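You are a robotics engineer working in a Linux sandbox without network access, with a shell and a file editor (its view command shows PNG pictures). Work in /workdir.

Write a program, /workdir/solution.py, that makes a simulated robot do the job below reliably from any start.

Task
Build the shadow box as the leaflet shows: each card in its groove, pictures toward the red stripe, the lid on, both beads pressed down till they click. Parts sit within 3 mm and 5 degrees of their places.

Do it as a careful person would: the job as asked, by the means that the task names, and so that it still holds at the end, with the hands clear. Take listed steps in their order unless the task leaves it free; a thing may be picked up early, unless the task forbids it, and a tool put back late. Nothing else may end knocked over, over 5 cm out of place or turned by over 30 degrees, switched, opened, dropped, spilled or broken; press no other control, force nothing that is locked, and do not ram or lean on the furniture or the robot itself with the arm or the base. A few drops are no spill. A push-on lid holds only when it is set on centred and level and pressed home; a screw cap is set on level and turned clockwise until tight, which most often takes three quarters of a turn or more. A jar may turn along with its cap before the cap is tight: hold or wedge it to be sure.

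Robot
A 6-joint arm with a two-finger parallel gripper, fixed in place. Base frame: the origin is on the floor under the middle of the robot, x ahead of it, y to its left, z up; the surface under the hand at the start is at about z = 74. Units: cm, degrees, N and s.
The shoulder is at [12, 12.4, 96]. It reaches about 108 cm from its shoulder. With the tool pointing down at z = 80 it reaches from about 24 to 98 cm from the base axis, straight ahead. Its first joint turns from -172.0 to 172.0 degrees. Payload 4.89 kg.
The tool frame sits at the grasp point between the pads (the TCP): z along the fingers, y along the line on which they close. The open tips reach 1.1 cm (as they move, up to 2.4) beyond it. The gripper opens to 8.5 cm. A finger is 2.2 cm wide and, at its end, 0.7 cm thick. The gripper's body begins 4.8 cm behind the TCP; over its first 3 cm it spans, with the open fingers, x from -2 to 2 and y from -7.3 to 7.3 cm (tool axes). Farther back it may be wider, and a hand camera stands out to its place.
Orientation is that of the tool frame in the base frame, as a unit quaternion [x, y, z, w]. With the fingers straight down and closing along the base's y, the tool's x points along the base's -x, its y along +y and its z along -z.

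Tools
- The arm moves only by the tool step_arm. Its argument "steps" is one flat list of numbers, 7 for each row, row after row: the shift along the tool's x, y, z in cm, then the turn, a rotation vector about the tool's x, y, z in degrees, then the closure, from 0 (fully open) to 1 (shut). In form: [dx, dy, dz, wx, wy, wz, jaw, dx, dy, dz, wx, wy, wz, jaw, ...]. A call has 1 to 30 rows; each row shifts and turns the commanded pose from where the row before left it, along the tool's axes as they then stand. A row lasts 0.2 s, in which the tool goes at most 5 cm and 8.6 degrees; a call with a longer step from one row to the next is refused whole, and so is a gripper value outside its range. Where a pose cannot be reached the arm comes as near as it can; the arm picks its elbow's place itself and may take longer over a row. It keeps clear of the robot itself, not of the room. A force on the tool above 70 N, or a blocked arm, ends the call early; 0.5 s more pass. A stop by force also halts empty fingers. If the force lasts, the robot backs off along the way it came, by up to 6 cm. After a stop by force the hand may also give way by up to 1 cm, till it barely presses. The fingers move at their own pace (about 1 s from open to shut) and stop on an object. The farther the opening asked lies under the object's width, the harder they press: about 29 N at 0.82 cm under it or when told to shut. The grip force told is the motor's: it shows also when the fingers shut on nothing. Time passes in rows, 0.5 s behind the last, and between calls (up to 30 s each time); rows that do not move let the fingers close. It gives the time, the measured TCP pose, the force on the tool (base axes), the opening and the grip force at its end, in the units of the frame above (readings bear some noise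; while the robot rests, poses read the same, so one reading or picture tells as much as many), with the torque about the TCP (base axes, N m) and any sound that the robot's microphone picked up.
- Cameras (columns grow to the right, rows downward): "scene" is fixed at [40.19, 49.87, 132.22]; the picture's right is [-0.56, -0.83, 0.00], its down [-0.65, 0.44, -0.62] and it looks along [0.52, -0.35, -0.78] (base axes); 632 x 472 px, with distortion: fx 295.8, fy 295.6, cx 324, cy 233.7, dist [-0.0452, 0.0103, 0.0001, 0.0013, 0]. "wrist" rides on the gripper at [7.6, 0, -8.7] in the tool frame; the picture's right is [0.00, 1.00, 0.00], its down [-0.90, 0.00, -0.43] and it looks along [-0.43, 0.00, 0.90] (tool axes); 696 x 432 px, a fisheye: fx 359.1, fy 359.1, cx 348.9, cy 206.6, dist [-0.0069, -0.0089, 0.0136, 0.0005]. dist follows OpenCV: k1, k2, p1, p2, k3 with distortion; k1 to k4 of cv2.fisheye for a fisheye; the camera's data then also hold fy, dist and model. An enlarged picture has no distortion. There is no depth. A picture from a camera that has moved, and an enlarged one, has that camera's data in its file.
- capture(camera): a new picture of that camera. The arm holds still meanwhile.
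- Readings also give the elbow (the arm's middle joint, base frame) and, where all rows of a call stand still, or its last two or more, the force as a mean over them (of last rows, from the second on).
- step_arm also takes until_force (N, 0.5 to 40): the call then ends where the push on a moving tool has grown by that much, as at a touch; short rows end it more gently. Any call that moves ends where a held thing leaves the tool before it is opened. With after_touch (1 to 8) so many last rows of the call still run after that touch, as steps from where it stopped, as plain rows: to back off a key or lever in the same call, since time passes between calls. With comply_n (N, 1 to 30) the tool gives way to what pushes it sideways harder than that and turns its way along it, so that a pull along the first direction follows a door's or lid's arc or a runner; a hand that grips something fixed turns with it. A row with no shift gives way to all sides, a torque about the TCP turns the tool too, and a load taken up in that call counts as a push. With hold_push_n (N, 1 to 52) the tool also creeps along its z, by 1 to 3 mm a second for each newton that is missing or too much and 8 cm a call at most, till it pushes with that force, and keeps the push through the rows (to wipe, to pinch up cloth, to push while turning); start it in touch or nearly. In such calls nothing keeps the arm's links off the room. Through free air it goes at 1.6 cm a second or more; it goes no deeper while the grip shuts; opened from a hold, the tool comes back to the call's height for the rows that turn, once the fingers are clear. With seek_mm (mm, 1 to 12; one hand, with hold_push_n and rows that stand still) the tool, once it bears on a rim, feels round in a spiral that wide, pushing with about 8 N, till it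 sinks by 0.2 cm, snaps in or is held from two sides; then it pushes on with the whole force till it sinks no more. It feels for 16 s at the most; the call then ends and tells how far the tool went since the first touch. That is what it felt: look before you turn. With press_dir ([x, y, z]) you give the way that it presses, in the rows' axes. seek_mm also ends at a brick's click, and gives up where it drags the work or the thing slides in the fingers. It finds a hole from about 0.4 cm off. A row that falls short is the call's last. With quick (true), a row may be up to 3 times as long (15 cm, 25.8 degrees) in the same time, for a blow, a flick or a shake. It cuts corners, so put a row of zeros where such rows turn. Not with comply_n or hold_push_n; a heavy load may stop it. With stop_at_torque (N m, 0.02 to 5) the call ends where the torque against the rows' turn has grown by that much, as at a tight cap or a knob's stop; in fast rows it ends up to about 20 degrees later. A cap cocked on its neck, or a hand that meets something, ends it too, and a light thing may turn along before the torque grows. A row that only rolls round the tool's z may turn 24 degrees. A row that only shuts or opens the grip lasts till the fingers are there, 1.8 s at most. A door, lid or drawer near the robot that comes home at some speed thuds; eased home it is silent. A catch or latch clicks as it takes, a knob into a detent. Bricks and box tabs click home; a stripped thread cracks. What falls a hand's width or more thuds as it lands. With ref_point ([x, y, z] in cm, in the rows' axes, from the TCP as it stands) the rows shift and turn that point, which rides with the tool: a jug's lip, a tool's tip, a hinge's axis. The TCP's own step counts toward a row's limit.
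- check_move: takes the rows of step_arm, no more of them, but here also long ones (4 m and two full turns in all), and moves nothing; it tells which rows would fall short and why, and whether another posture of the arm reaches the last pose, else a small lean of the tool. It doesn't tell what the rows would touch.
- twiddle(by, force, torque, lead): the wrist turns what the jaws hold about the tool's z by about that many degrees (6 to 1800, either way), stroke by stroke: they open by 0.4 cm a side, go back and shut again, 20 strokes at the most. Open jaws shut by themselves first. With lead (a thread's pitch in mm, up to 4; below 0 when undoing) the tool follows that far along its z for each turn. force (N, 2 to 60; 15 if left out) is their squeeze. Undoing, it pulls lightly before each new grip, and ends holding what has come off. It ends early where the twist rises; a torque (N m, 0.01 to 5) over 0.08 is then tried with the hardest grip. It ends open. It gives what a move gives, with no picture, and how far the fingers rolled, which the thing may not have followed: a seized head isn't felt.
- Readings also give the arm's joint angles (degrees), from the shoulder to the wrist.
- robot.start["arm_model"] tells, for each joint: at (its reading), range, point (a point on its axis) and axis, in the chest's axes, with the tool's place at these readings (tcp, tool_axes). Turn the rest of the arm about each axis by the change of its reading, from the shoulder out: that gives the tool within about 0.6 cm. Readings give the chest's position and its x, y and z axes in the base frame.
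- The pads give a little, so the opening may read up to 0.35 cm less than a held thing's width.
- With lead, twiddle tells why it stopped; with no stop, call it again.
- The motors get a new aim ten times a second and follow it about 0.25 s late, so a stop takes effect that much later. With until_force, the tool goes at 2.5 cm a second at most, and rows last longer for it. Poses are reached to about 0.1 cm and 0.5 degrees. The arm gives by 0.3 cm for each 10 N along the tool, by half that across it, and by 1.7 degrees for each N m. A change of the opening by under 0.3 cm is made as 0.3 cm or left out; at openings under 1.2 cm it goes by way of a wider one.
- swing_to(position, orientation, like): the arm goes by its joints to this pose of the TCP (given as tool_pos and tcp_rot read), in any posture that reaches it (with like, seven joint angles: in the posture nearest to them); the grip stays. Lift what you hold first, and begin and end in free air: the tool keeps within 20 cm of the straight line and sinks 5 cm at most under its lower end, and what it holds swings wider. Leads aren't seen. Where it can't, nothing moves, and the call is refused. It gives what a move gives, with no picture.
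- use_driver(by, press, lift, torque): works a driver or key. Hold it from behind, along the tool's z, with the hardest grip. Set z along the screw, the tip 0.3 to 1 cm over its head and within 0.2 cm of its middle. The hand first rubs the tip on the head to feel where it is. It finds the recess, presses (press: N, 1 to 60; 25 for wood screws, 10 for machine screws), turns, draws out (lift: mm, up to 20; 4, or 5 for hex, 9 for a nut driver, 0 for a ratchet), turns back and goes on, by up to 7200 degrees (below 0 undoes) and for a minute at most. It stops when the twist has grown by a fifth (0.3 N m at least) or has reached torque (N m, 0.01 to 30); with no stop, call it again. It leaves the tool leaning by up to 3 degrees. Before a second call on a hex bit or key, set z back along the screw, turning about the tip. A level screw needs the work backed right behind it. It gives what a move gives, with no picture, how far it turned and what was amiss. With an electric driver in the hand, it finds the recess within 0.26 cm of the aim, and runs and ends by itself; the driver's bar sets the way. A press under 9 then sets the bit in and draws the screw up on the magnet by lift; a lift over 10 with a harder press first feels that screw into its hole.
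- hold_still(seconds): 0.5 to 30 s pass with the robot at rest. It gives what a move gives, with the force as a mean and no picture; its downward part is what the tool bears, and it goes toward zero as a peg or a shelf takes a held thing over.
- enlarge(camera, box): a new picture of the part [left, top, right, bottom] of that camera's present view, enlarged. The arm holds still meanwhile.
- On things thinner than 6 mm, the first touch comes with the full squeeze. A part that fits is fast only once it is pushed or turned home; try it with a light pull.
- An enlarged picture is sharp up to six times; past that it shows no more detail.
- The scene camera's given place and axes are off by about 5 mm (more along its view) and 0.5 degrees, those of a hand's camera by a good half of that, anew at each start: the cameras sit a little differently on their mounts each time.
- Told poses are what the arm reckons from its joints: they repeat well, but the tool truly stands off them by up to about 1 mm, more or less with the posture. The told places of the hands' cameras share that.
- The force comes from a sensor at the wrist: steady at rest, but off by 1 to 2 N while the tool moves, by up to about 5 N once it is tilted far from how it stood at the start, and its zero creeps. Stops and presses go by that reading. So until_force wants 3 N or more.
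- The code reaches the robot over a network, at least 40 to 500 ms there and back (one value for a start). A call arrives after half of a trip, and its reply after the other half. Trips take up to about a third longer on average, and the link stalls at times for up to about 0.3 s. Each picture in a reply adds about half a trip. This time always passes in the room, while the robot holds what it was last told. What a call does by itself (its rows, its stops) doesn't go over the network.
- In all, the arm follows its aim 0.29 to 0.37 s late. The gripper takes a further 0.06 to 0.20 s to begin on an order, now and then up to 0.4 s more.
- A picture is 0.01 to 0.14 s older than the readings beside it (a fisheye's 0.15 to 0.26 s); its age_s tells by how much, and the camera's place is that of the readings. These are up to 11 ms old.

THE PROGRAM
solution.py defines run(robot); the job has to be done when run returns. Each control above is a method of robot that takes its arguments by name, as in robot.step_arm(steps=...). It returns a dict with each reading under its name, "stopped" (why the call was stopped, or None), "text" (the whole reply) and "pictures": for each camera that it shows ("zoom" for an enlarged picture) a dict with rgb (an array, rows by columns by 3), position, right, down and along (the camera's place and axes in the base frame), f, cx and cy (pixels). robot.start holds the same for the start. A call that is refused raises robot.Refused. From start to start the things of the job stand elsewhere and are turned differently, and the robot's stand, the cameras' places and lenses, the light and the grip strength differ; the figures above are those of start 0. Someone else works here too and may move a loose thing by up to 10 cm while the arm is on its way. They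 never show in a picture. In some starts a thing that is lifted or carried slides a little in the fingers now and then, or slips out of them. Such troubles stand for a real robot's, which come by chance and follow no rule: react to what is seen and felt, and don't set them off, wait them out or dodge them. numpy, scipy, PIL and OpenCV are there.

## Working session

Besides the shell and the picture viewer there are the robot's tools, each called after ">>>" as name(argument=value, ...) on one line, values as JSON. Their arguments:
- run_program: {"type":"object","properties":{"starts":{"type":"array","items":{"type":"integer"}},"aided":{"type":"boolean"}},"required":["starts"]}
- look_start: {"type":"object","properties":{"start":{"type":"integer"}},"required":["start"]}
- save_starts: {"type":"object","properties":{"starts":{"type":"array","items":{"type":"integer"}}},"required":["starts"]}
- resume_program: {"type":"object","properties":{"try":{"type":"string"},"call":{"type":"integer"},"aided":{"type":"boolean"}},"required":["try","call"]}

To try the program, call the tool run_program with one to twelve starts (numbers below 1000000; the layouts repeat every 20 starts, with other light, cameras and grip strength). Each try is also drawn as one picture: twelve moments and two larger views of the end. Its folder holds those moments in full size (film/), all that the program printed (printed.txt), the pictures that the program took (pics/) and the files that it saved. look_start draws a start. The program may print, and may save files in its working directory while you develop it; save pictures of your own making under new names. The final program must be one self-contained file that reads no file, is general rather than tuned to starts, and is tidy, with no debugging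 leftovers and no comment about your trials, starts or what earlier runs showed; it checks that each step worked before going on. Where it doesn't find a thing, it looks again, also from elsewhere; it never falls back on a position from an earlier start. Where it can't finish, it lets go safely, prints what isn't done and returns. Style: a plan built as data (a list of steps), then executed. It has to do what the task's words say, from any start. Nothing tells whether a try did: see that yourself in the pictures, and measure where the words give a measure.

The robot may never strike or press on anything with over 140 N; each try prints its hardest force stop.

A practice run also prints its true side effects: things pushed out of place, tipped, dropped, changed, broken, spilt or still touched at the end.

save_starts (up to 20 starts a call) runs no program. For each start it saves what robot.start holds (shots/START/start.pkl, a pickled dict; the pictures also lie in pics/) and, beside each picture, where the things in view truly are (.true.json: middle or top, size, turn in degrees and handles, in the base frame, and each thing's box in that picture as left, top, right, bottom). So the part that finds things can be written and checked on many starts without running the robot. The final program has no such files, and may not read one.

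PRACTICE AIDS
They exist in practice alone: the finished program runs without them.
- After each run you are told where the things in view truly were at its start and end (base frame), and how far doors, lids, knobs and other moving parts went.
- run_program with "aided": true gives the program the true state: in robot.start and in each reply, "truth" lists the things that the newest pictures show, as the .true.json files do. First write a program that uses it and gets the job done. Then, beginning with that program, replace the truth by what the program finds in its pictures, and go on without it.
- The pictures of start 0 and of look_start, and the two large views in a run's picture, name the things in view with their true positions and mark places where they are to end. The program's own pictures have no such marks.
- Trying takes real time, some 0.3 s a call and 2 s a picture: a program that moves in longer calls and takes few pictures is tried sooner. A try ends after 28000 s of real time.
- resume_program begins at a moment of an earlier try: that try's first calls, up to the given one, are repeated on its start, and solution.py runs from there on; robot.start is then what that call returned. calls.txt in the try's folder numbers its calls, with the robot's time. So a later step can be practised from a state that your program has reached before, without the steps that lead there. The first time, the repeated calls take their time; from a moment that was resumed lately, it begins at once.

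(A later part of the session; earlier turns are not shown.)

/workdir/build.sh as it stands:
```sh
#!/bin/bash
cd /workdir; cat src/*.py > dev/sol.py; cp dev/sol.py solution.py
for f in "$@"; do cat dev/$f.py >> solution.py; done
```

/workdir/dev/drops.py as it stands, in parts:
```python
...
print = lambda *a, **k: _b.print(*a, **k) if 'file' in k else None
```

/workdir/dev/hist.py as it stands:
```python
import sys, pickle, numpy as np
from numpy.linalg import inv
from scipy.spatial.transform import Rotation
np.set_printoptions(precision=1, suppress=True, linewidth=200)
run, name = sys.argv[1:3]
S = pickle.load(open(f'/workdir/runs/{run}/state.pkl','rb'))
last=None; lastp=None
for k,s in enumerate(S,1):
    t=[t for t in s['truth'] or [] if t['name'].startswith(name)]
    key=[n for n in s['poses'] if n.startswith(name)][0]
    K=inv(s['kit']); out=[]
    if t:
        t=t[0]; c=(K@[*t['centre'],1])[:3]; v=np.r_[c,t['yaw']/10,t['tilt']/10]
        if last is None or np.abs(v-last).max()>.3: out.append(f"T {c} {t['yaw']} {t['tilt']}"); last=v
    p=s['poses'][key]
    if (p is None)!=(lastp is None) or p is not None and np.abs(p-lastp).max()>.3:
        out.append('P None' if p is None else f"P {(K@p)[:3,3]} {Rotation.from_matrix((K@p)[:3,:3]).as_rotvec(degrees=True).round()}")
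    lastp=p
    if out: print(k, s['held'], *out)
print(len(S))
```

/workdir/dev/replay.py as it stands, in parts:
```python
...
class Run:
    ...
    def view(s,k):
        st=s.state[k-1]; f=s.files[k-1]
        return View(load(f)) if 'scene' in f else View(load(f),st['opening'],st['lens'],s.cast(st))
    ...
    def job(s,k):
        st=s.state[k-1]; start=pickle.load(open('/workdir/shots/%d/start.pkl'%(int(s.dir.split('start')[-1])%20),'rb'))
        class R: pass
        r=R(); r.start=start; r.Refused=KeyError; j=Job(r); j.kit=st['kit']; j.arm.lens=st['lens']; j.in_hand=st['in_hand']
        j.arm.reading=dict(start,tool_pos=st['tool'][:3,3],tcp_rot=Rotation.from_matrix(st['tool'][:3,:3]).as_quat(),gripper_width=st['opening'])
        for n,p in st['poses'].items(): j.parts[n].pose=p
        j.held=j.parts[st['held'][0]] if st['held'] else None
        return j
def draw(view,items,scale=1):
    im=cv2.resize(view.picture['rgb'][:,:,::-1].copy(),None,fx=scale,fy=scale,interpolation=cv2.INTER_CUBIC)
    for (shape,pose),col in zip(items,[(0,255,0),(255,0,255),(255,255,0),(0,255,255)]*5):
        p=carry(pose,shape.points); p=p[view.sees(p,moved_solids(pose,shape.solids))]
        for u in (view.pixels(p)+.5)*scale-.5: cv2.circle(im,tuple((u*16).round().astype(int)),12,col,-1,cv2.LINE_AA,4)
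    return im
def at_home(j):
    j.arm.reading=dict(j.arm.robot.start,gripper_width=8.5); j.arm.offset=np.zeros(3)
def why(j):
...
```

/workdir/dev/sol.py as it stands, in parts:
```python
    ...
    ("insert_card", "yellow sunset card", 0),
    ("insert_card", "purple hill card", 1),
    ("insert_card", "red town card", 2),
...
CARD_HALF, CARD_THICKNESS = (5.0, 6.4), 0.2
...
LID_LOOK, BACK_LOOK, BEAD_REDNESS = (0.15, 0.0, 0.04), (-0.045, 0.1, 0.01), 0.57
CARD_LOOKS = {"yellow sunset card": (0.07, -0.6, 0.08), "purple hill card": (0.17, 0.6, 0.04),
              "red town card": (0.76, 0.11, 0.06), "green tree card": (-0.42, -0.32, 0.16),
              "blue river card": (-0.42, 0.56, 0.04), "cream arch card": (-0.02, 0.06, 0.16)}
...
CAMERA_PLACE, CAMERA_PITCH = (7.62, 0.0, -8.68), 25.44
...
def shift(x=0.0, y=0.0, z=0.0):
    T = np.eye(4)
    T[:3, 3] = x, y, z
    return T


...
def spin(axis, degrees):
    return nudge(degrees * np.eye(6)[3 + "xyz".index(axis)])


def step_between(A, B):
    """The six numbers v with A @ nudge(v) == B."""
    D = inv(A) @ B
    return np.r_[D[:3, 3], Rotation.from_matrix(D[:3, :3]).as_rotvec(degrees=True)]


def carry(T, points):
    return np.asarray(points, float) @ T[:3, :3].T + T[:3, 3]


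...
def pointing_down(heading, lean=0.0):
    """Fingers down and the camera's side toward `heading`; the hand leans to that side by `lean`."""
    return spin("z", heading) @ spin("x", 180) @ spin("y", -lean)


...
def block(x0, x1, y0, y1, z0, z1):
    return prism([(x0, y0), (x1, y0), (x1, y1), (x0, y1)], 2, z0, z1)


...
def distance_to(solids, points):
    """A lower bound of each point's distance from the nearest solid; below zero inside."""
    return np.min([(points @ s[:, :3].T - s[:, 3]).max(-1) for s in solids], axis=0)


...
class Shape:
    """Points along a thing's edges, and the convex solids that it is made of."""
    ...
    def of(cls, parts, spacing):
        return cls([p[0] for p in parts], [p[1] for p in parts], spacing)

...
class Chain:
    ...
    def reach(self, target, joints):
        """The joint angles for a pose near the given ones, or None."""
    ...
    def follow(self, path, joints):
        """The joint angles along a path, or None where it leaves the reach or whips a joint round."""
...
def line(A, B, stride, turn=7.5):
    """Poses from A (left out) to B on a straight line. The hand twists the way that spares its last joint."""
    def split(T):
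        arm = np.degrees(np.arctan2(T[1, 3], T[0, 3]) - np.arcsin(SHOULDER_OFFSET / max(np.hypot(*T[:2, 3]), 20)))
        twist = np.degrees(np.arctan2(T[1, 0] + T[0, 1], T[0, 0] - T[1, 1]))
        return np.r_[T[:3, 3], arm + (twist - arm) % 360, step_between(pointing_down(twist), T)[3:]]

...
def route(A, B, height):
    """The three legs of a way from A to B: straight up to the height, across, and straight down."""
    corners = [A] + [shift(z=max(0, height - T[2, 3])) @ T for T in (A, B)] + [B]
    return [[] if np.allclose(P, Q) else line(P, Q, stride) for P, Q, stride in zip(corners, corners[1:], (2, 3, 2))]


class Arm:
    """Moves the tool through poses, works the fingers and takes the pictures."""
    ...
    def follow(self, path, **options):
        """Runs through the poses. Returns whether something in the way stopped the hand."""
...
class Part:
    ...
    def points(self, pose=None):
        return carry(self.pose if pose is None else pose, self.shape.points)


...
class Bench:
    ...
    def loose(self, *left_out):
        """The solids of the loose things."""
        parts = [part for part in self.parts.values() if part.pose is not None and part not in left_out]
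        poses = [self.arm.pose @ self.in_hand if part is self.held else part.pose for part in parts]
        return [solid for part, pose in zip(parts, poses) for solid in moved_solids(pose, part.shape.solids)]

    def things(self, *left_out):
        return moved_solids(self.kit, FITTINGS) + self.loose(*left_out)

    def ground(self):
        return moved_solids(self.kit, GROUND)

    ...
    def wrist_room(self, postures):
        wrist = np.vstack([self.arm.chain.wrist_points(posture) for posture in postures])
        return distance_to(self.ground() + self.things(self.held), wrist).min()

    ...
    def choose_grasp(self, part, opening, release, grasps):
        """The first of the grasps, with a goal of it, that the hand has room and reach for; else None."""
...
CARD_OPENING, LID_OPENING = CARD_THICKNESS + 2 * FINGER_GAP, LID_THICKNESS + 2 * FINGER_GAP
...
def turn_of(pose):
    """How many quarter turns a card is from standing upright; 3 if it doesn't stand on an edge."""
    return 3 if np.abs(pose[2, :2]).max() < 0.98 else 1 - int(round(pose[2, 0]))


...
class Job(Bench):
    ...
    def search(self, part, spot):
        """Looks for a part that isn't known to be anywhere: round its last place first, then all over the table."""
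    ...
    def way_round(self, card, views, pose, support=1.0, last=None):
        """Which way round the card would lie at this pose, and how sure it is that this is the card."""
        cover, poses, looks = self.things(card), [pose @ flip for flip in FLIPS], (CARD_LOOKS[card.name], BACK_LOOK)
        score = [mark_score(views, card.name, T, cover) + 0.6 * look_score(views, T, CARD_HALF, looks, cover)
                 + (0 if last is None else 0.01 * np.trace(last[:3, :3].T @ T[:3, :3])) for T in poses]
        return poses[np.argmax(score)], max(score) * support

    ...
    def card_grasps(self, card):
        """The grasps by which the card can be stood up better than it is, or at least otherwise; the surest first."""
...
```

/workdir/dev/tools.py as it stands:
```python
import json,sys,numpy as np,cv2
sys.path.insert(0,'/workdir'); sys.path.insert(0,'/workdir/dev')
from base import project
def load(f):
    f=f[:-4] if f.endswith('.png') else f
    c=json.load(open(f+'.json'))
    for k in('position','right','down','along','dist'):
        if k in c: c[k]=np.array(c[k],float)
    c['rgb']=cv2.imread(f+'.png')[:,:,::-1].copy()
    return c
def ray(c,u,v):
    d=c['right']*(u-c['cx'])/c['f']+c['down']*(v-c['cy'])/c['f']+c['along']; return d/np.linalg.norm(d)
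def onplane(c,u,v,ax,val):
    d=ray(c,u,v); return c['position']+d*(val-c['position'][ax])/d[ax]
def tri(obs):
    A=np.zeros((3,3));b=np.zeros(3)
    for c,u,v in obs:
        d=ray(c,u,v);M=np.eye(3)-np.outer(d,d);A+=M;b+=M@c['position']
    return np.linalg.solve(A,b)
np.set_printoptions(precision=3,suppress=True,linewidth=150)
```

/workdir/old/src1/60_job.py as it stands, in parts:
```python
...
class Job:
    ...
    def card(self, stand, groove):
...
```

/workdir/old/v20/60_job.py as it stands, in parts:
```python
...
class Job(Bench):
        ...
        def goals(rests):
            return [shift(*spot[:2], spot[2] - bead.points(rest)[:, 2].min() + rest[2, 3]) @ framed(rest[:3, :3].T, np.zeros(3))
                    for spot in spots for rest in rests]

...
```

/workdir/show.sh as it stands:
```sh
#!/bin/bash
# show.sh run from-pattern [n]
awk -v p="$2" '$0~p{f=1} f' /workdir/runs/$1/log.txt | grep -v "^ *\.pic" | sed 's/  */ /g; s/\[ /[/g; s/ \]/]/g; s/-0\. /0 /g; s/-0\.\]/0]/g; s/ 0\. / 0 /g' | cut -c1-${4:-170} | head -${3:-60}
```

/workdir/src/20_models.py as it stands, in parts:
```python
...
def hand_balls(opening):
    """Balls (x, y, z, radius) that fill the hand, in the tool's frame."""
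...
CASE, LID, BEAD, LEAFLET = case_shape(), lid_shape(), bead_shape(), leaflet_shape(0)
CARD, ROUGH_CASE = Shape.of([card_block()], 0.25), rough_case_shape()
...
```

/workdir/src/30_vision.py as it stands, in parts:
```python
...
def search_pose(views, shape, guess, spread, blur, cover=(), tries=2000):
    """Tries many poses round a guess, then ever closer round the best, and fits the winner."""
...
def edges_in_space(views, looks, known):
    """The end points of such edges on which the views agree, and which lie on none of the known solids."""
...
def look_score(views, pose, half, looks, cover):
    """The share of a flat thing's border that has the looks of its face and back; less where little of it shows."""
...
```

View /workdir/pics/a.png

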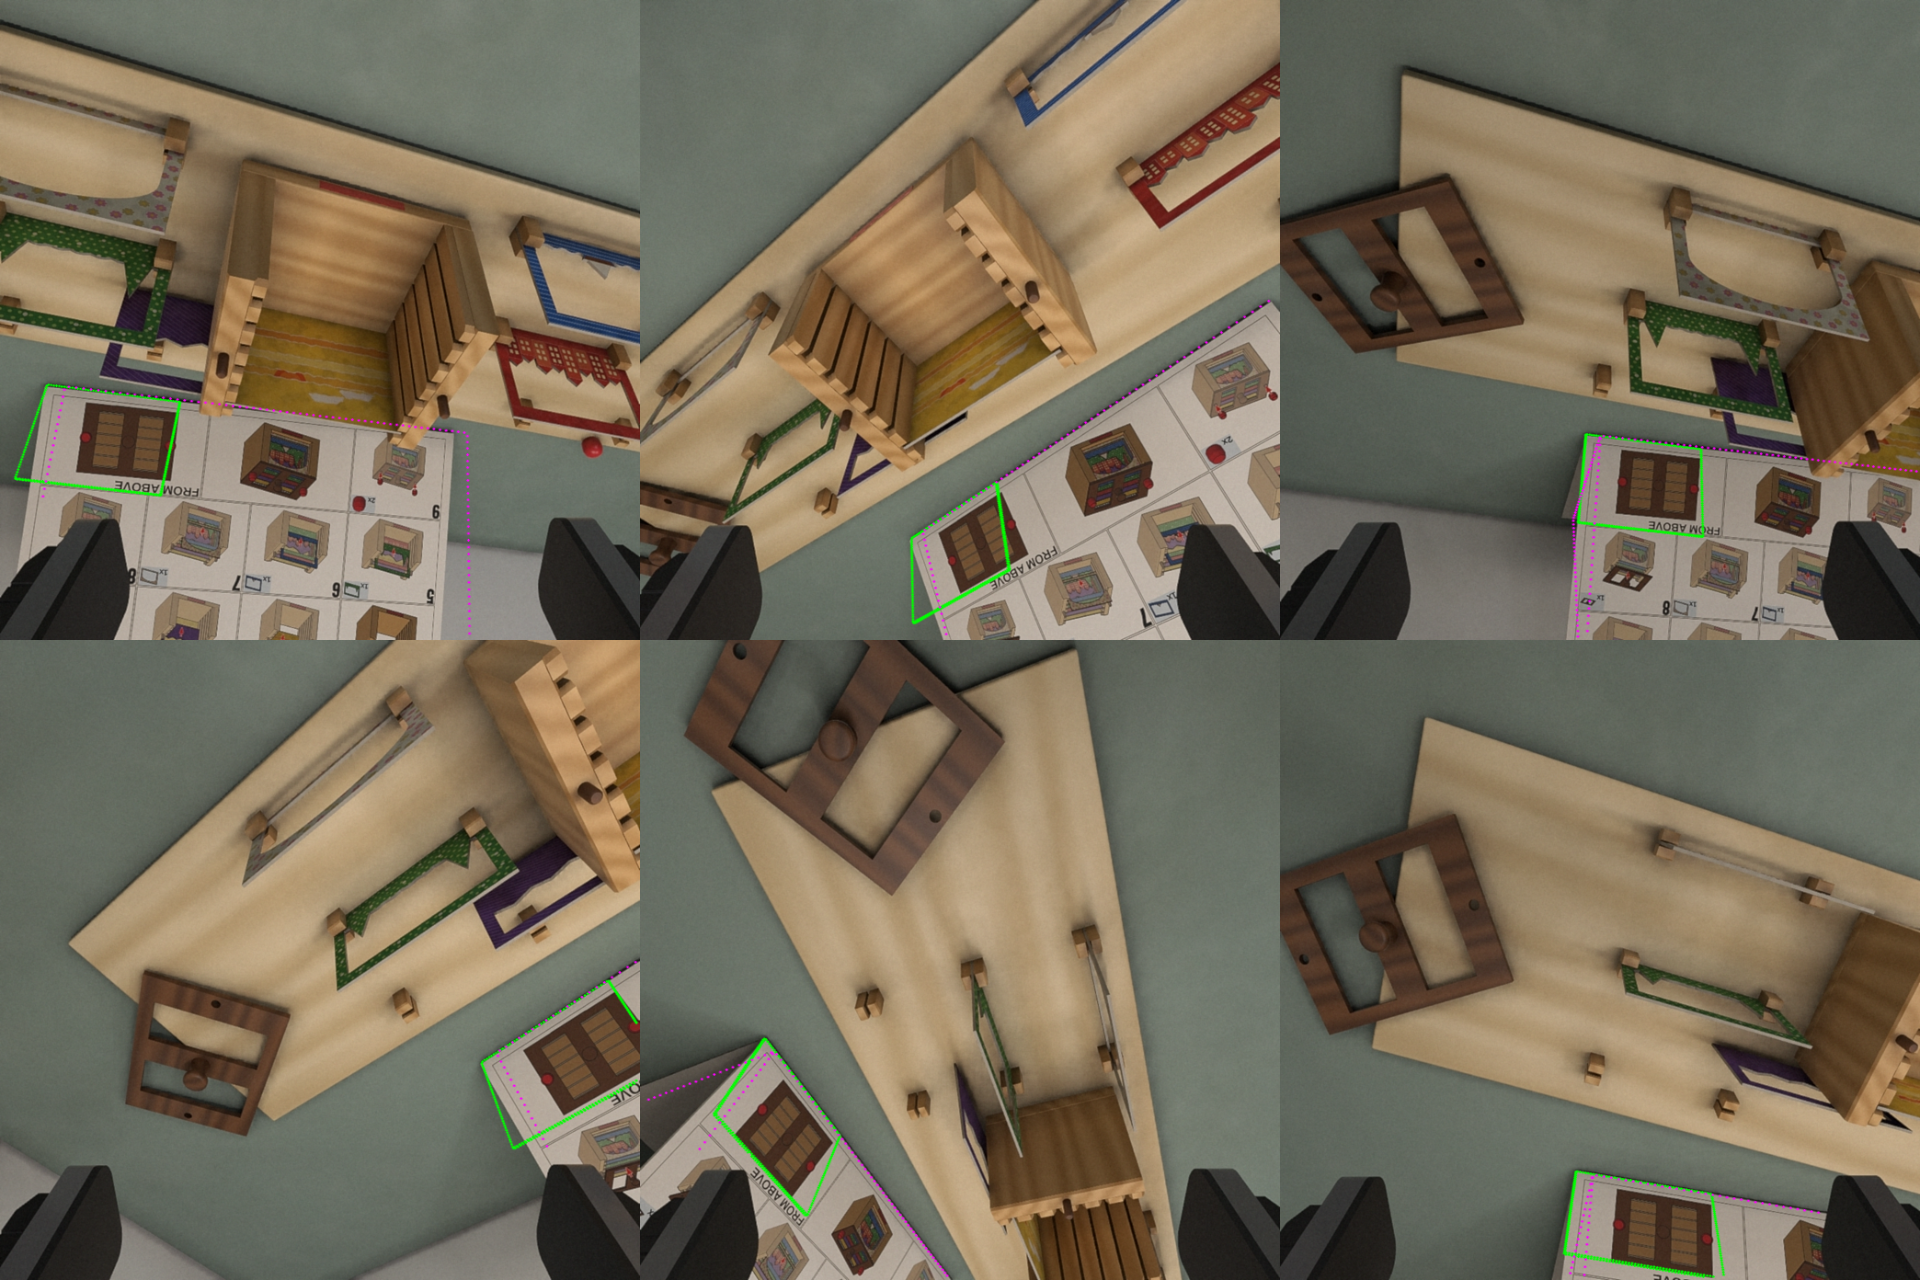

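```bash
cd /workdir && ./show.sh 025_start7 "DROP purple" 400 230 | grep -E "find_flat|spot_card|fit_plate" | head -12; cat > dev/t1.py <<'E'
from replay import *
r=Run('025_start7')
T=None
for k0 in (24,28,32,36,40):
    j=r.job(k0+3); card=j.parts['purple hill card']
    views=[r.view(k) for k in range(k0,k0+4)]
    T=j.kit@shift(6.6,-8.55,5.04)@spin('y',-94)
    pose,sup=search_pose(views,CARD,T,[.3,.3,.3,2,2,2],.25,j.ground()+j.things())
    looks=(CARD_LOOKS[card.name],BACK_LOOK)
    print(k0,(inv(j.kit)@pose)[:3,3],round(sup,2),j.way_round(card,views,pose,sup)[1], [round(look_score(views,pose@shift(z=.1),CARD_HALF,s,j.things()),2) for s in (looks,looks[::-1])])
    e=edges_in_space(views,looks,j.things())
    d=np.abs(carry(inv(pose),e.reshape(-1,3))).reshape(-1,2,3)
    on=(d[...,2].max(1)<.5)&(d[...,0].max(1)<5.5)&(d[...,1].max(1)<7)
    print('  edges',len(e),np.flatnonzero(on))
    rim=Shape.of([block(-5,5,-6.4,6.4,0,1e-3)],1.5)
    g=distance_to(j.things(),carry(pose,rim.points)); print('  gaps',g.min(),np.median(g))
E
PYTHONPATH=dev:$PYTHONPATH python dev/t1.py
```

```text
 <find_flat [2] <[16.76 2. 5.16] r 0.46 <[16.76 3.82 4.85] r 0.43 50s
 <spot_card False None 64s
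 <find_flat [1] <[20.21 1.54 4.92] r 0.40 53s
 <spot_card False None 66s
 <find_flat [1] <[19.32 0.7 4.11] r 0.44 55s
 <spot_card False None 65s
 <find_flat [5] <[16.97 10.88 3.79] r 0.48 <[16.7 10.61 4.34] r 0.59 <[16.27 12.49 4.83] r 0.50 <[16.21 11.66 5.09] r 0.54 <[16.95 12.3 3.56] r 0.51 53s
 <spot_card False None 57s
 <find_flat [6] <[18.77 -13.12 3.5 0.58 <[22.24 -12.19 4.32 0.45 <[18.03 -17.21 5.29 0.41 <[22.63 -16.04 4.26 0.49 <[19.37 -15.01 2.82 0.52 <[17.89 -14.55 5.07 0.44 60s
 <spot_card True <[22.63 -16.04 4.26] r[-4.2 97.9 7.5]> 65s
 ~fit_plate CARD (<[24.37 -15.8 3.87] r[-6.8 119.3 6.3]>, 0.47) 15s
 <find_flat [4] <[13.86 2.53 5.63] r 0.56 <[17.72 5.72 4.4] r 0.63 <[14.66 4.99 5.28] r 0.51 <[16.54 1.96 4.48] r 0.76 29s
24 [ 6.81 -8.54  4.81] 0.76 0.6424312954900221 [np.float64(0.41), np.float64(0.0)]
  edges 200 [ 32  35  36  39  46  47  49  50  51  53  54  70  77  78  79  80  81  82  83  84  85  86  88  89  90  91  92  93  95  97  98  99 100 102 103 107 110 114 115 117 118 119 120 121
 123 126 127 128 129 131 132 135 137 139 142 145 151 152 154 155 160 165 173 174 176 182 183 185 187 198]
  gaps 0.16067058222525077 1.8150095524620014
28 [ 6.7  -8.56  5.  ] 0.78 0.765626403958843 [np.float64(0.51), np.float64(0.0)]
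  edges 200 [ 21  22  25  26  27  28  29  31  33  34  35  36  37  38  41  43  45  46  48  49  50  51  54  57  58  61  66  69  78  87  88  89  90  93  96  97  98 101 102 104 105 107 108 115
 117 119 120 126 134 135 137 139 142 143 144 145 146 147 148 151 153 159 161 162 168 177 180 182 183 184 185 187 190 192 199]
  gaps 0.09225852337362994 1.7255007538529767
32 [ 6.69 -8.53  5.08] 0.88 0.7370270918798272 [np.float64(0.29), np.float64(0.01)]
  edges 200 [ 16  18  19  20  23  25  27  28  30  31  32  33  34  35  36  37  38  39  40  41  42  43  44  45  47  48  49  50  55  56  59  60  63  64  65  66  69  72  77  80  81  82  83  84
  85  87  89  90  91  95  96 100 101 102 105 110 112 113 115 117 118 123 127 128 129 135 143 145 147 150 151 152 153 154 155 156 158 160 161 163 165 166 169 171 172 174 175 176
 178 179 180 181 182 184 185 187 188 189 190 191 193 194 199]
  gaps 0.0953575742257442 1.739424476239062
36 [ 6.45 -8.63  5.1 ] 0.0 0.0 [0.0, 0.0]
  edges 200 []
  gaps -0.29130707741990847 1.6255052583268768
40 [ 6.68 -8.53  5.04] 0.77 0.7414455793867091 [np.float64(0.4), np.float64(0.0)]
  edges 200 [ 23  24  29  33  36  37  42  43  45  46  47  48  49  50  53  56  57  58  63  64  66  67  69  70  71  72  74  75  77  78  81  84  85  88  89  90  91  92  93  96  97  98  99 100
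 101 103 104 106 108 109 110 111 113 117 118 120 121 122 128 129 131 134 135 141 145 149 150 151 152 161 163 165 166 168 173 177 183 187 189 193 195 198]
  gaps 0.07008071821758222 1.7088476271184199
```

```bash
cd /workdir && cat > dev/t2.py <<'E'
from replay import *
import sys
for name in sorted(glob.glob('/workdir/runs/02[45]_*')):
    name=name.split('/')[-1]
    r=Run(name)
    tr=[t for s in r.state[:14] for t in s['truth'] or [] if t['name'].startswith('shadow box l')]
    if not tr: continue
    t=tr[0]; T=shift(*t['centre'][:2],74)@spin('z',t['yaw']+90)@shift(-9.65)
    j=r.job(7); P=j.parts['leaflet'].pose; out=[step_between(T,P)[[0,1,5]]]
    for k0 in (7,11):
        j=r.job(k0+3); views=[r.view(k) for k in range(k0,k0+4)]
        P2,sup=search_pose(views,LEAFLET,P,[.3,1.5,.01,.01,.01,.7],.4,j.loose(j.parts['leaflet']))
        out+= [step_between(T,P2)[[0,1,5]],round(sup,2)]
        if sup>.4: P=P2
    print(name,*out)
E
PYTHONPATH=dev:$PYTHONPATH python dev/t2.py
```

```text
024_start0 [ 0.59 -0.03 -0.64] [ 0.27 -0.11  0.42] 0.69 [ 0.3  -0.11 -0.2 ] 0.63
024_start12 [ 0.23 -0.46 -0.59] [-0.12 -0.06  0.23] 0.7 [ 0.02  0.04 -0.44] 0.62
024_start15 [0.94 0.19 0.42] [ 0.34 -0.41  0.2 ] 0.51 [ 0.41 -0.08 -0.02] 0.6
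024_start3 [ 0.63 -0.56 -0.12] [ 0.51 -0.02 -0.57] 0.54 [ 0.25 -0.14 -0.69] 0.74
024_start6 [ 0.07 -0.41  0.37] [-0.19 -0.01  0.34] 0.63 [-0.02 -0.03 -0.35] 0.75
024_start9 [-0.21  0.17 -1.09] [ 0.21  0.29 -0.21] 0.73 [ 0.39  0.27 -0.5 ] 0.58
025_start1 [ 0.13 -0.11 -0.  ] [ 0.34  0.03 -0.17] 0.55 [ 0.31 -0.14 -0.48] 0.55
025_start11 [-0.01 -0.11 -0.65] [ 0.34 -0.03 -0.18] 0.61 [ 0.4  -0.01 -0.43] 0.57
025_start13 [0.32 0.14 0.19] [0.19 0.41 0.38] 0.61 [ 0.28  0.42 -0.55] 0.52
025_start19 [-0.12  0.17  0.13] [0.33 0.2  0.07] 0.53 [ 0.44 -0.05 -0.05] 0.65
025_start2 [0.18 0.1  0.01] [0.27 0.23 0.26] 0.59 [0.41 0.21 0.1 ] 0.72
025_start7 [0.3  1.55 0.28] [ 0.04 -0.18  0.89] 0.66 [ 0.21 -0.14 -0.  ] 0.63
```

```bash
cd /workdir && PYTHONPATH=dev:$PYTHONPATH python dev/hist.py 025_start1 red | tail -12; ./show.sh 025_start1 "DROP red" 40 200 | grep -v "~"; echo; PYTHONPATH=dev:$PYTHONPATH python dev/hist.py 025_start2 red | tail -12;  ./show.sh 025_start2 "DROP red" 60 200 | grep -v "~"
```

```text
62 [] P [ 7.6 20.6  2.5] [-0.  0. -0.]
65 [] P None
69 [] P [ 7.6 20.6  2.4] [-0. -0. -0.]
72 [] P None
76 [] P [ 7.6 20.6  2.5] [-0.  0. -0.]
79 [] P None
83 [] P [ 7.6 20.6  2.5] [-0. -0. -0.]
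86 [] P None
90 [] P [ 7.6 20.6  2.5] [-0.  0. -0.]
93 [] P None
97 [] P [ 7.6 20.6  2.5] [-0. -0. -0.]
99
 DROP red town card 10 17 <[1.69 7.95 21.6] r[-0.4 -90.2 -0.6]>
 !!TROUBLE forced drop [call 228] line 1808
>insert_card red town card 2 [call 230 t=480.7]
 >search red town card [call 230 t=480.7]
 =truth red town car [7.56 20.57 2.58] -90.00 90
 <find_flat [1] <[7.57 20.57 2.42] r 0.89 8s
 <spot_card True <[7.57 20.57 2.42] r[-0.2 -0.2 -0.2]> 14s
 >stand_card red town card [call 243 t=500.8]
 <choose_grasp None 44s
 !!TROUBLE there is no way to take it [call 252] line 1492
>insert_card red town card 2 [call 252 t=528.1]
 >search red town card [call 252 t=528.1]
 <spot_card True <[7.56 20.56 2.46] r[-0.2 -0.2 -0.2]> 17s
 >stand_card red town card [call 264 t=574.7]
 <choose_grasp None 57s
 !!TROUBLE there is no way to take it [call 273] line 1492
>insert_card red town card 2 [call 273 t=597.0]
 >search red town card [call 273 t=597.0]
 <spot_card True <[7.56 20.57 2.46] r[-0.2 0.2 -0.1]> 9s
 >stand_card red town card [call 285 t=644.6]
 <choose_grasp None 61s
 !!TROUBLE there is no way to take it [call 294] line 1492

159 [] P [-2.2 15.4  3.7] [  15. -164.   25.]
162 [] P None
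166 [] P [-2.2 15.4  3.7] [  15. -164.   25.]
169 [] P None
173 [] P [-2.2 15.4  3.7] [  15. -164.   25.]
176 [] P None
180 [] P [-2.2 15.3  3.7] [  15. -164.   25.]
183 [] P None
187 [] P [-2.2 15.4  3.7] [  15. -164.   25.]
190 [] P None
194 [] P [-2.2 15.3  3.7] [  15. -164.   25.]
196
 DROP red town card 12 17 <[1.26 2.58 21.55] r[0.3 -89.9 0.]>
 !!TROUBLE forced drop [call 516] line 1808
>insert_card red town card 2 [call 518 t=1377.6]
 >search red town card [call 518 t=1377.6]
 =truth red town car [-2.05 15.22 3.71] -77.00 75
 <find_flat [2] <[19.06 -1.71 3.24] r 0.49 <[18.91 0.56 3.21] r 0.49 22s
 <spot_card False None 29s
 <find_flat [4] <[18.97 -3.26 3.37] r 0.59 <[16.86 9.49 5.3] r 0.48 <[17.98 8.75 3.5] r 0.45 <[16.37 9.15 5.95] r 0.46 19s
 <spot_card False None 25s
 <find_flat [2] <[19.85 7.96 4.5] r 0.47 <[20.44 -4.61 5.84] r 0.47 29s
 <spot_card False None 35s
 <find_flat [1] <[-2.12 15.35 3.66] r 0.90 6s
 <spot_card True <[-2.12 15.35 3.66] r[15.2 -164. 24.3]> 11s
 >stand_card red town card [call 567 t=1526.9]
```

```bash
cd /workdir && ./show.sh 025_start2 "DROP red" 400 200 | grep -v "~" | sed -n 15,32p; cat > dev/t1.py <<'E'
from replay import *
ims=[]
for name,ks in (('025_start1',(58,59,62)),('025_start2',(155,156,159))):
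    r=Run(name); P=r.job(ks[-1]).parts['red town card'].pose
    for k in ks: ims.append(cv2.resize(draw(r.view(k),[(CARD,P)]),(520,520)))
cv2.imwrite('/workdir/pics/a.png',np.vstack([np.hstack(ims[:3]),np.hstack(ims[3:])]))
r=Run('025_start1'); j=r.job(64); at_home(j); why(j); card=j.parts['red town card']
print(j.kit[:3,3],{n:(inv(j.kit)@p.pose)[:3,3].round(1) for n,p in j.parts.items() if p.pose is not None})
j.choose_grasp(card,CARD_OPENING,CARD_OPENING,j.card_grasps(card))
E
PYTHONPATH=dev:$PYTHONPATH python dev/t1.py
```

```text
 <choose_grasp (G[-4.9 0.99 -1.68]z[0.38 0.42 0.82]x[-0.18 0.91 -0.38], <[2.5 21. 5.] r[0. 90. 0]>) 3s
 >take red town card [call 577 t=1555.9]
 !!TROUBLE the hand can't get there [call 578] line 1066
>insert_card red town card 2 [call 578 t=1564.1]
 >search red town card [call 578 t=1564.1]
 <spot_card True <[-2.15 15.35 3.67] r[15.1 -163.9 24.6]> 7s
 >stand_card red town card [call 591 t=1586.0]
 <choose_grasp (G[-4.9 0.99 -1.68]z[0.38 0.42 0.82]x[-0.18 0.91 -0.38], <[2.5 21. 5.] r[0. 90. 0]>) 4s
 >take red town card [call 601 t=1611.0]
 !!TROUBLE the hand can't get there [call 602] line 1066
>insert_card red town card 2 [call 602 t=1619.6]
 >search red town card [call 602 t=1619.6]
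 <spot_card True <[-2.17 15.36 3.7] r[15.1 -164. 24.8]> 7s
 >stand_card red town card [call 615 t=1641.1]
 <choose_grasp (G[-4.9 0.99 -1.68]z[0.38 0.42 0.82]x[-0.18 0.91 -0.38], <[2.5 21. 5.] r[0. 90. 0]>) 4s
 >take red town card [call 625 t=1665.7]
 !!TROUBLE the hand can't get there [call 626] line 1066
>insert_card red town card 2 [call 626 t=1674.0]
[59.81 37.93 75.02] {'yellow sunset card': array([ 5. , -0.1,  6.6]), 'purple hill card': array([ 3.1, -0.1,  6.6]), 'red town card': array([ 7.6, 20.6,  2.5]), 'green tree card': array([  2.7, -17.9,   5. ]), 'blue river card': array([-6.4, 18. ,  5. ]), 'cream arch card': array([ -6.4, -17.9,   5.1]), 'lid': array([  3.2, -37.6,   0. ]), 'first bead': array([11.1, 12.2,  1. ]), 'second bead': array([-10.9,  12.6,  -0.1]), 'leaflet': array([18.5,  6.1, -1.4]), 'case': array([ 0.2, -0.1,  0. ])}
   none {'room': 3465, 'way': 108, 'approach': 23, 'carry': 4} best room 1.51 34
```

View /workdir/pics/a.png

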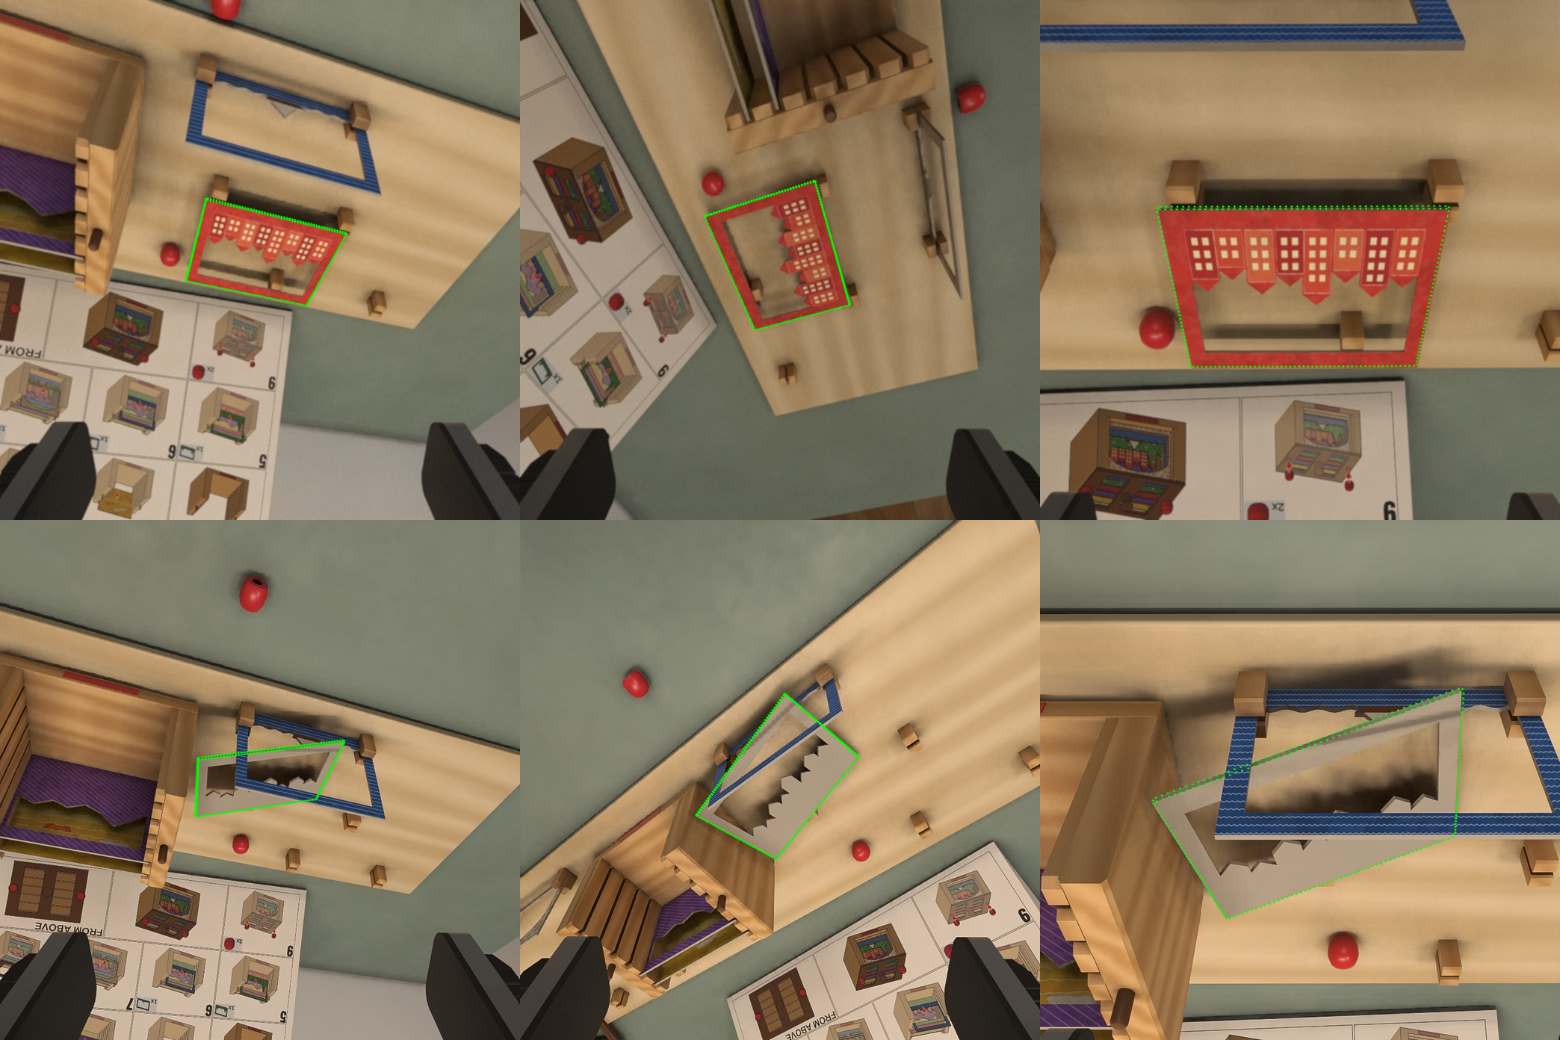

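```bash
cd /workdir && cat > dev/t1.py <<'E'
from replay import *
r=Run('025_start1'); j=r.job(64); at_home(j); card=part=j.parts['red town card']; arm=j.arm; op=CARD_OPENING
grasps=j.card_grasps(card)
rooms=np.concatenate([j.room([part.pose@g.pose for g in grasps[i:i+60]],op,part) for i in range(0,len(grasps),60)])
K=inv(j.kit); import collections; seen=collections.Counter()
for g,room in zip(grasps,rooms):
    if room<.03: continue
    before=part.pose@g.before; approach=line(before,part.pose@g.pose,.7)
    if j.room([before]+approach,op,part).min()<.03: continue
    way=j.way(arm.pose,arm.joints,before,op)
    z=(K@before)[:3,2].round(1); x=(K@before)[:3,0].round(1)
    if not way:
        path=sum(route(arm.pose,before,j.kit[2,3]+27),[]); jj=arm.joints; n=0
        for T in path:
            q=arm.chain.reach(T,jj)
            if q is None or np.abs(q-jj).max()>25: break
            jj=q; n+=1
        key=(tuple(z),tuple(x))
        if not seen[key]: print('way',z,x,n,len(path),jj.round(), j.wrist_room([jj]).round(1))
        seen[key]+=1; continue
    post=arm.chain.follow(approach,way[1]); load=part.points(inv(g.hold))[::4]
    ok=[i for i,goal in enumerate(g.goals) if j.room(goal@g.hold,op,part)[0]>0 and j.way(approach[-1],post[-1],goal@g.hold,op,part,load=load)]
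    print('carry',z,x,(K@before)[:3,3],len(g.goals),ok,post[-1].round(), [turn_of(T) for T in g.goals[:1]])
print(arm.chain.limits.T)
E
PYTHONPATH=dev:$PYTHONPATH python dev/t1.py
```

```text
way [-0.  -0.8 -0.6] [-1.  0.  0.] 10 28 [ 43.  61.  13.  49. 114.  48.] 26.8
way [-0.  -0.8 -0.6] [ 1. -0. -0.] 15 38 [ 31.  58.  16.  43.  81. -75.] 26.5
way [ 0.4 -0.7 -0.5] [-0.9 -0.3 -0.2] 11 28 [ 47.  53.  32.  68. 127.  44.] 25.7
way [ 0.4 -0.7 -0.5] [0.9 0.3 0.2] 14 39 [ 32.  50.  31.  50.  87. -68.] 27.8
way [ 0.7 -0.6 -0.4] [0.7 0.6 0.4] 15 41 [ 34.  58.  16.  40.  94. -70.] 27.3
way [ 0.7 -0.6 -0.4] [-0.7 -0.6 -0.4] 15 29 [ 51.  68.  17.  79. 148.  32.] 24.6
way [-0.  -0.6 -0.8] [-1.  0.  0.] 10 28 [ 41.  50.  33.  66. 109.  44.] 28.0
way [-0.  -0.6 -0.8] [ 1. -0. -0.] 15 37 [ 32.  51.  28.  56.  84. -77.] 27.9
way [ 0.4 -0.6 -0.7] [-0.9 -0.3 -0.3] 13 28 [ 48.  62.  17.  68. 126.  44.] 25.6
way [ 0.4 -0.6 -0.7] [0.9 0.3 0.3] 15 38 [ 36.  53.  25.  52.  94. -72.] 28.0
way [-0.4 -0.6 -0.7] [-0.9  0.3  0.3] 9 28 [37. 50. 31. 56. 99. 44.] 28.1
way [ 0.7 -0.5 -0.5] [0.7 0.5 0.5] 16 40 [ 39.  58.  16.  44. 103. -70.] 27.3
way [ 0.7 -0.5 -0.5] [-0.7 -0.5 -0.5] 15 28 [ 50.  65.  24.  96. 143.  30.] 24.6
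way [-0.  -0.4 -0.9] [-1.  0.  0.] 11 28 [ 40.  50.  33.  72. 103.  41.] 28.4
way [-0.  -0.4 -0.9] [ 1. -0. -0.] 17 37 [ 35.  54.  23.  60.  89. -87.] 27.9
carry [ 0.4 -0.4 -0.8] [-0.9 -0.2 -0.4] [ 6.57 29.07  4.11] 12 [6, 8, 10, 11] [ 47.  73.  31. 104. 125.  42.] [1]
way [-0.4 -0.4 -0.8] [-0.9  0.2  0.4] 10 28 [35. 56. 20. 54. 93. 40.] 28.2
carry [ 0.4 -0.4 -0.8] [0.9 0.2 0.4] [ 6.57 29.07  4.11] 12 [] [  47.   73.   31.  104.  125. -138.] [1]
carry [ 0.4 -0.4 -0.8] [-0.9 -0.2 -0.4] [ 4.57 29.08  4.11] 12 [6, 8, 10, 11] [ 48.  70.  37. 106. 125.  43.] [1]
way [ 0.4 -0.4 -0.8] [-0.9 -0.2 -0.4] 14 28 [ 46.  60.  21.  82. 120.  41.] 26.3
carry [ 0.4 -0.4 -0.8] [0.9 0.2 0.4] [ 4.57 29.08  4.11] 12 [] [  48.   70.   37.  106.  125. -137.] [1]
way [ 0.4 -0.4 -0.8] [0.9 0.2 0.4] 17 38 [ 39.  57.  19.  57. 103. -80.] 28.1
way [ 0.7 -0.3 -0.6] [0.7 0.3 0.6] 18 39 [ 43.  58.  18.  54. 115. -78.] 26.8
way [ 0.3 -0.7 -0.6] [-0.3 -0.7  0.6] 10 25 [ 45.  56.  24.  52. 118.  -9.] 25.6
way [ 0.3 -0.7 -0.6] [ 0.3  0.7 -0.6] 15 28 [ 50.  61.  21.  60. 133. 153.] 23.5
way [ 0.7 -0.3 -0.6] [-0.7 -0.3 -0.6] 28 28 [ 49.  76.  38. 133. 137.  30.] 5.7
[[-170.  -95.    2.  -66. -170. -175.]
 [ 170.  112.  164.  273.  170.  175.]]
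```

```bash
cd /workdir && ./show.sh 025_start2 "DROP yellow" 400 330 | grep -v "~" | grep -B3 -A1 "stopped on its way" | head -30
```

```text
 <find_flat [2] <[-7.52 -17.75 3.61 0.34 <[-7.53 -17.68 4.17 0.31 15s
 <spot_card False None 15s
 #131 out of reach, approached as far as the arm can: row 7 (row 7: the arm would meet the robot's body; short by 1. [0.5 -0.8 1.3] w 8.47
 !!TROUBLE the hand was stopped on its way [call 131] line 1058
>insert_card yellow sunset card 0 [call 131 t=379.2]
 >search yellow sunset card [call 131 t=379.2]
 #132 out of reach, approached as far as the arm can: row 1 (row 1: the arm would meet the robot's body; short by 2. [0.6 -0.6 1.3] w 8.47
 !!TROUBLE the hand was stopped on its way [call 132] line 1058
>insert_card yellow sunset card 0 [call 132 t=380.2]
 >search yellow sunset card [call 132 t=380.2]
 #133 out of reach, approached as far as the arm can: row 1 (row 1: the arm would meet the robot's body; short by 3. [0.6 -0.7 1.6] w 8.47
 !!TROUBLE the hand was stopped on its way [call 133] line 1058
>insert_card yellow sunset card 0 [call 133 t=381.2]
```

```bash
cd /workdir && sed -n 128,136p runs/025_start2/calls.txt | cut -c1-250; cat > dev/t1.py <<'E'
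from replay import *
r=Run('025_start2')
print(r.state[20]['kit'][:3,3])
for k in range(18,48): print(k, r.state[k-1]['tool'][:3,3], r.state[k-1]['tool'][:3,2], r.state[k-1]['tool'][:3,0], carry(r.state[k-1]['tool'],CAMERA_PLACE))
E
PYTHONPATH=dev:$PYTHONPATH python dev/t1.py | tail -14;  ./show.sh 025_start2 "DROP yellow" 400 230 | grep -E "find_flat|spot_card|TROUBLE" | head -24; grep -n "pic\|TROUBLE" runs/025_start2/log.txt | grep -B1 "stopped on its way" | head -3
```

```text
128 363.9 s step_arm
129 365.0 s hold_still
130 365.1 s enlarge
131 379.2 s step_arm
132 380.2 s step_arm
133 381.2 s step_arm
134 384.6 s step_arm
135 385.7 s hold_still
136 385.8 s enlarge
34 [ 59.42  -9.52 111.77] [ 0.07  0.22 -0.97] [-0.3  -0.93 -0.23] [ 56.48 -18.45 118.49]
35 [ 60.12   1.15 113.87] [-0.03 -0.01 -1.  ] [-0.95 -0.29  0.04] [ 53.14  -0.99 122.82]
36 [ 32.53  13.51 111.81] [ 0.18 -0.14 -0.97] [-0.77  0.6  -0.23] [ 25.09  19.23 118.55]
37 [ 38.41  -5.51 111.85] [ 0.07  0.22 -0.97] [-0.3  -0.93 -0.23] [ 35.54 -14.46 118.57]
38 [ 39.2    5.13 113.73] [-0.04 -0.01 -1.  ] [-0.95 -0.3   0.04] [ 32.26   3.   122.72]
39 [ 39.42  14.93 112.83] [ 0.05 -0.13 -0.99] [-0.3   0.94 -0.14] [ 36.76  23.28 120.36]
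40 [ 58.76   8.36 113.08] [ 0.05 -0.07 -1.  ] [-0.58  0.81 -0.09] [ 53.96  15.18 121.07]
41 [ 58.72  -3.83 113.17] [ 0.05  0.07 -1.  ] [-0.57 -0.81 -0.09] [ 53.88 -10.66 121.12]
42 [ 64.84   2.24 113.89] [-0.17 -0.   -0.98] [-0.98 -0.01  0.17] [ 58.84   2.19 123.76]
43 [ 62.99   6.59 113.67] [-0. -0. -1.] [-0.01  1.   -0.  ] [ 62.97  14.23 122.32]
44 [ 46.51  52.16 110.23] [ 0.34  0.   -0.94] [-0.94 -0.01 -0.34] [ 36.39  52.09 115.8 ]
45 [ 58.55  58.21 113.22] [ 0.05 -0.07 -1.  ] [-0.57  0.82 -0.09] [ 53.77  65.05 121.2 ]
46 [ 58.52  46.1  113.16] [ 0.05  0.08 -1.  ] [-0.57 -0.82 -0.09] [ 53.72  39.22 121.09]
47 [ 62.72  56.57 113.67] [ 0.  0. -1.] [-0.01  1.    0.  ] [ 62.62  64.18 122.36]
 !!TROUBLE forced drop [call 55] line 1808
 <find_flat [3] <[17.49 9.55 5.19] r 0.48 <[17.39 7.93 5.58] r 0.51 <[17.76 8.07 4.91] r 0.51 46s
 <spot_card False None 59s
 <find_flat [4] <[18.08 8.81 3.45] r 0.57 <[16.84 9.5 5.3] r 0.53 <[16.67 9.37 5.57] r 0.54 <[17.44 8.24 4.51] r 0.57 47s
 <spot_card False None 53s
 <find_flat [4] <[19.71 9.95 4.3] r 0.52 <[19.91 8.09 4.51] r 0.40 <[19.22 11.73 5.6] r 0.41 <[19.84 8.56 4.19] r 0.49 69s
 <spot_card False None 73s
 <find_flat [0] 53s
 <spot_card False None 57s
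 <find_flat [1] <[22.76 -7.68 4.37] r 0.50 46s
 <spot_card False None 47s
 <find_flat [2] <[-7.52 -17.75 3.61 0.34 <[-7.53 -17.68 4.17 0.31 15s
 <spot_card False None 15s
 !!TROUBLE the hand was stopped on its way [call 131] line 1058
 !!TROUBLE the hand was stopped on its way [call 132] line 1058
 !!TROUBLE the hand was stopped on its way [call 133] line 1058
 <find_flat [6] <[21.78 -7.81 4.29] r 0.46 <[22.32 -7.72 4.91] r 0.52 <[23.19 -9.04 5.72] r 0.53 <[23.16 -9.06 5.9] r 0.56 <[22.39 -9.27 5.92] r 0.59 <[21.73 -9.14 5.71] r 0.33 42s
 <spot_card False None 44s
 <find_flat [0] 53s
 <spot_card False None 59s
 <find_flat [3] <[21.76 8.55 4.43] r 0.58 <[20.95 8.76 4.47] r 0.39 <[18.05 4.27 4.1] r 0.41 67s
 <spot_card True <[21.76 8.55 4.43] r[-3.4 99.7 3.2]> 70s
 !!TROUBLE it isn't where it was [call 178] line 1489
 <find_flat [2] <[20.33 10.85 4.43] r 0.40 <[6.9 10.76 5.] r 0.86 69s
141:    .pic39
148:    !!TROUBLE the hand was stopped on its way [call 131] line 1058
152:    !!TROUBLE the hand was stopped on its way [call 132] line 1058
```

```bash
cd /workdir && cat > dev/probe.py <<'E'


def run(robot):
    arm = Arm(robot)
    for z in (85, 112):
        for y in (-25, -12, 0, 12, 25):
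            out = []
            for heading, lean in ((180, 20), (180, 0), (270, 0)):
                A = shift(50, y, z) @ pointing_down(heading, lean)
                path = [A] + [shift(-1.5 * i) @ A for i in range(1, 29)]
                rows = [[*step_between(P, Q), 0.0] for P, Q in zip([arm.pose] + path, path)]
                text = robot.check_move(steps=np.ravel(rows).tolist())["text"]
                import re
                m = re.search(r"row (\d+): ([^;,)]*)", text)
                if m:
                    T = path[int(m.group(1)) - 1]
                    out.append(f"{T[0,3]:.0f}/{carry(T, hand_balls(8.5)[:, :3])[:, 0].min():.0f} {m.group(2)[-12:]}")
                else: out.append(text[:60])
            print(z, y, out)
    print(text[:600])
E
./build.sh probe
```

```text
(no output)
```

>>> run_program(starts=[2], aided=true)

```text
start 2: the program ran to its end; ended at 4 s after 30 calls; force stops 0; side effects: none; picture: runs/026_start2/film.png
truly, at the start (base frame, cm): yellow sunset card middle [71.5, 57.0, 80.1], turned -90.0 degrees; purple hill card middle [71.5, 10.0, 80.1], turned -90.0 degrees; red town card middle [62.5, 49.0, 80.1], turned -90.0 degrees; green tree card middle [62.5, 10.0, 80.1], turned -90.0 degrees; blue river card middle [53.5, 46.0, 80.1], turned -90.0 degrees; cream arch card middle [53.5, 10.0, 80.1], turned -90.0 degrees; slotted lid middle [71.1, -8.5, 76.6], turned 157.0 degrees; red end bead middle [44.0, 38.1, 74.9], turned 87.0 degrees; red end bead middle [70.7, 44.4, 76.1], turned 163.0 degrees
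truly, at the end (base frame, cm): yellow sunset card middle [71.5, 57.0, 80.1], turned -90.0 degrees; purple hill card middle [71.5, 10.0, 80.1], turned -90.0 degrees; red town card middle [62.5, 49.0, 80.1], turned -90.0 degrees; green tree card middle [62.5, 10.0, 80.1], turned -90.0 degrees; blue river card middle [53.5, 46.0, 80.1], turned -90.0 degrees; cream arch card middle [53.5, 10.0, 80.1], turned -90.0 degrees; slotted lid middle [71.1, -8.5, 76.6], turned 157.0 degrees; red end bead middle [44.0, 38.1, 74.9], turned 87.0 degrees; red end bead middle [70.7, 44.4, 76.1], turned 163.0 degrees
85 -25 ['every row is in reach', 'every row is in reach', '20/13 the shoulder']
85 -12 ["35/21 robot's body", "24/14 robot's body", "24/18 robot's body"]
85 0 ["40/25 robot's body", "28/17 robot's body", "28/21 robot's body"]
85 12 ["36/22 robot's body", "24/14 robot's body", "24/18 robot's body"]
85 25 ["17/3 robot's body", "16/5 robot's body", "16/9 robot's body"]
112 -25 ['every row is in reach', 'every row is in reach', '20/13 the shoulder']
112 -12 ['18/4 this posture', '11/1 this posture', '20/13 the shoulder']
112 0 ['26/12 this posture', '18/8 this posture', '18/12 the shoulder']
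112 12 ['18/4 this posture', '11/1 this posture', '11/4 this posture']
112 25 ["30/16 robot's body", "22/11 robot's body", "22/15 robot's body"]
would fall short: row 20, 21, 22, 23, 24, 25, 26, 27, 28, 29 (row 20: the arm would meet the robot's body; short by 1.2 cm and 0.0 degrees; another posture of the arm reaches the last pose)
```

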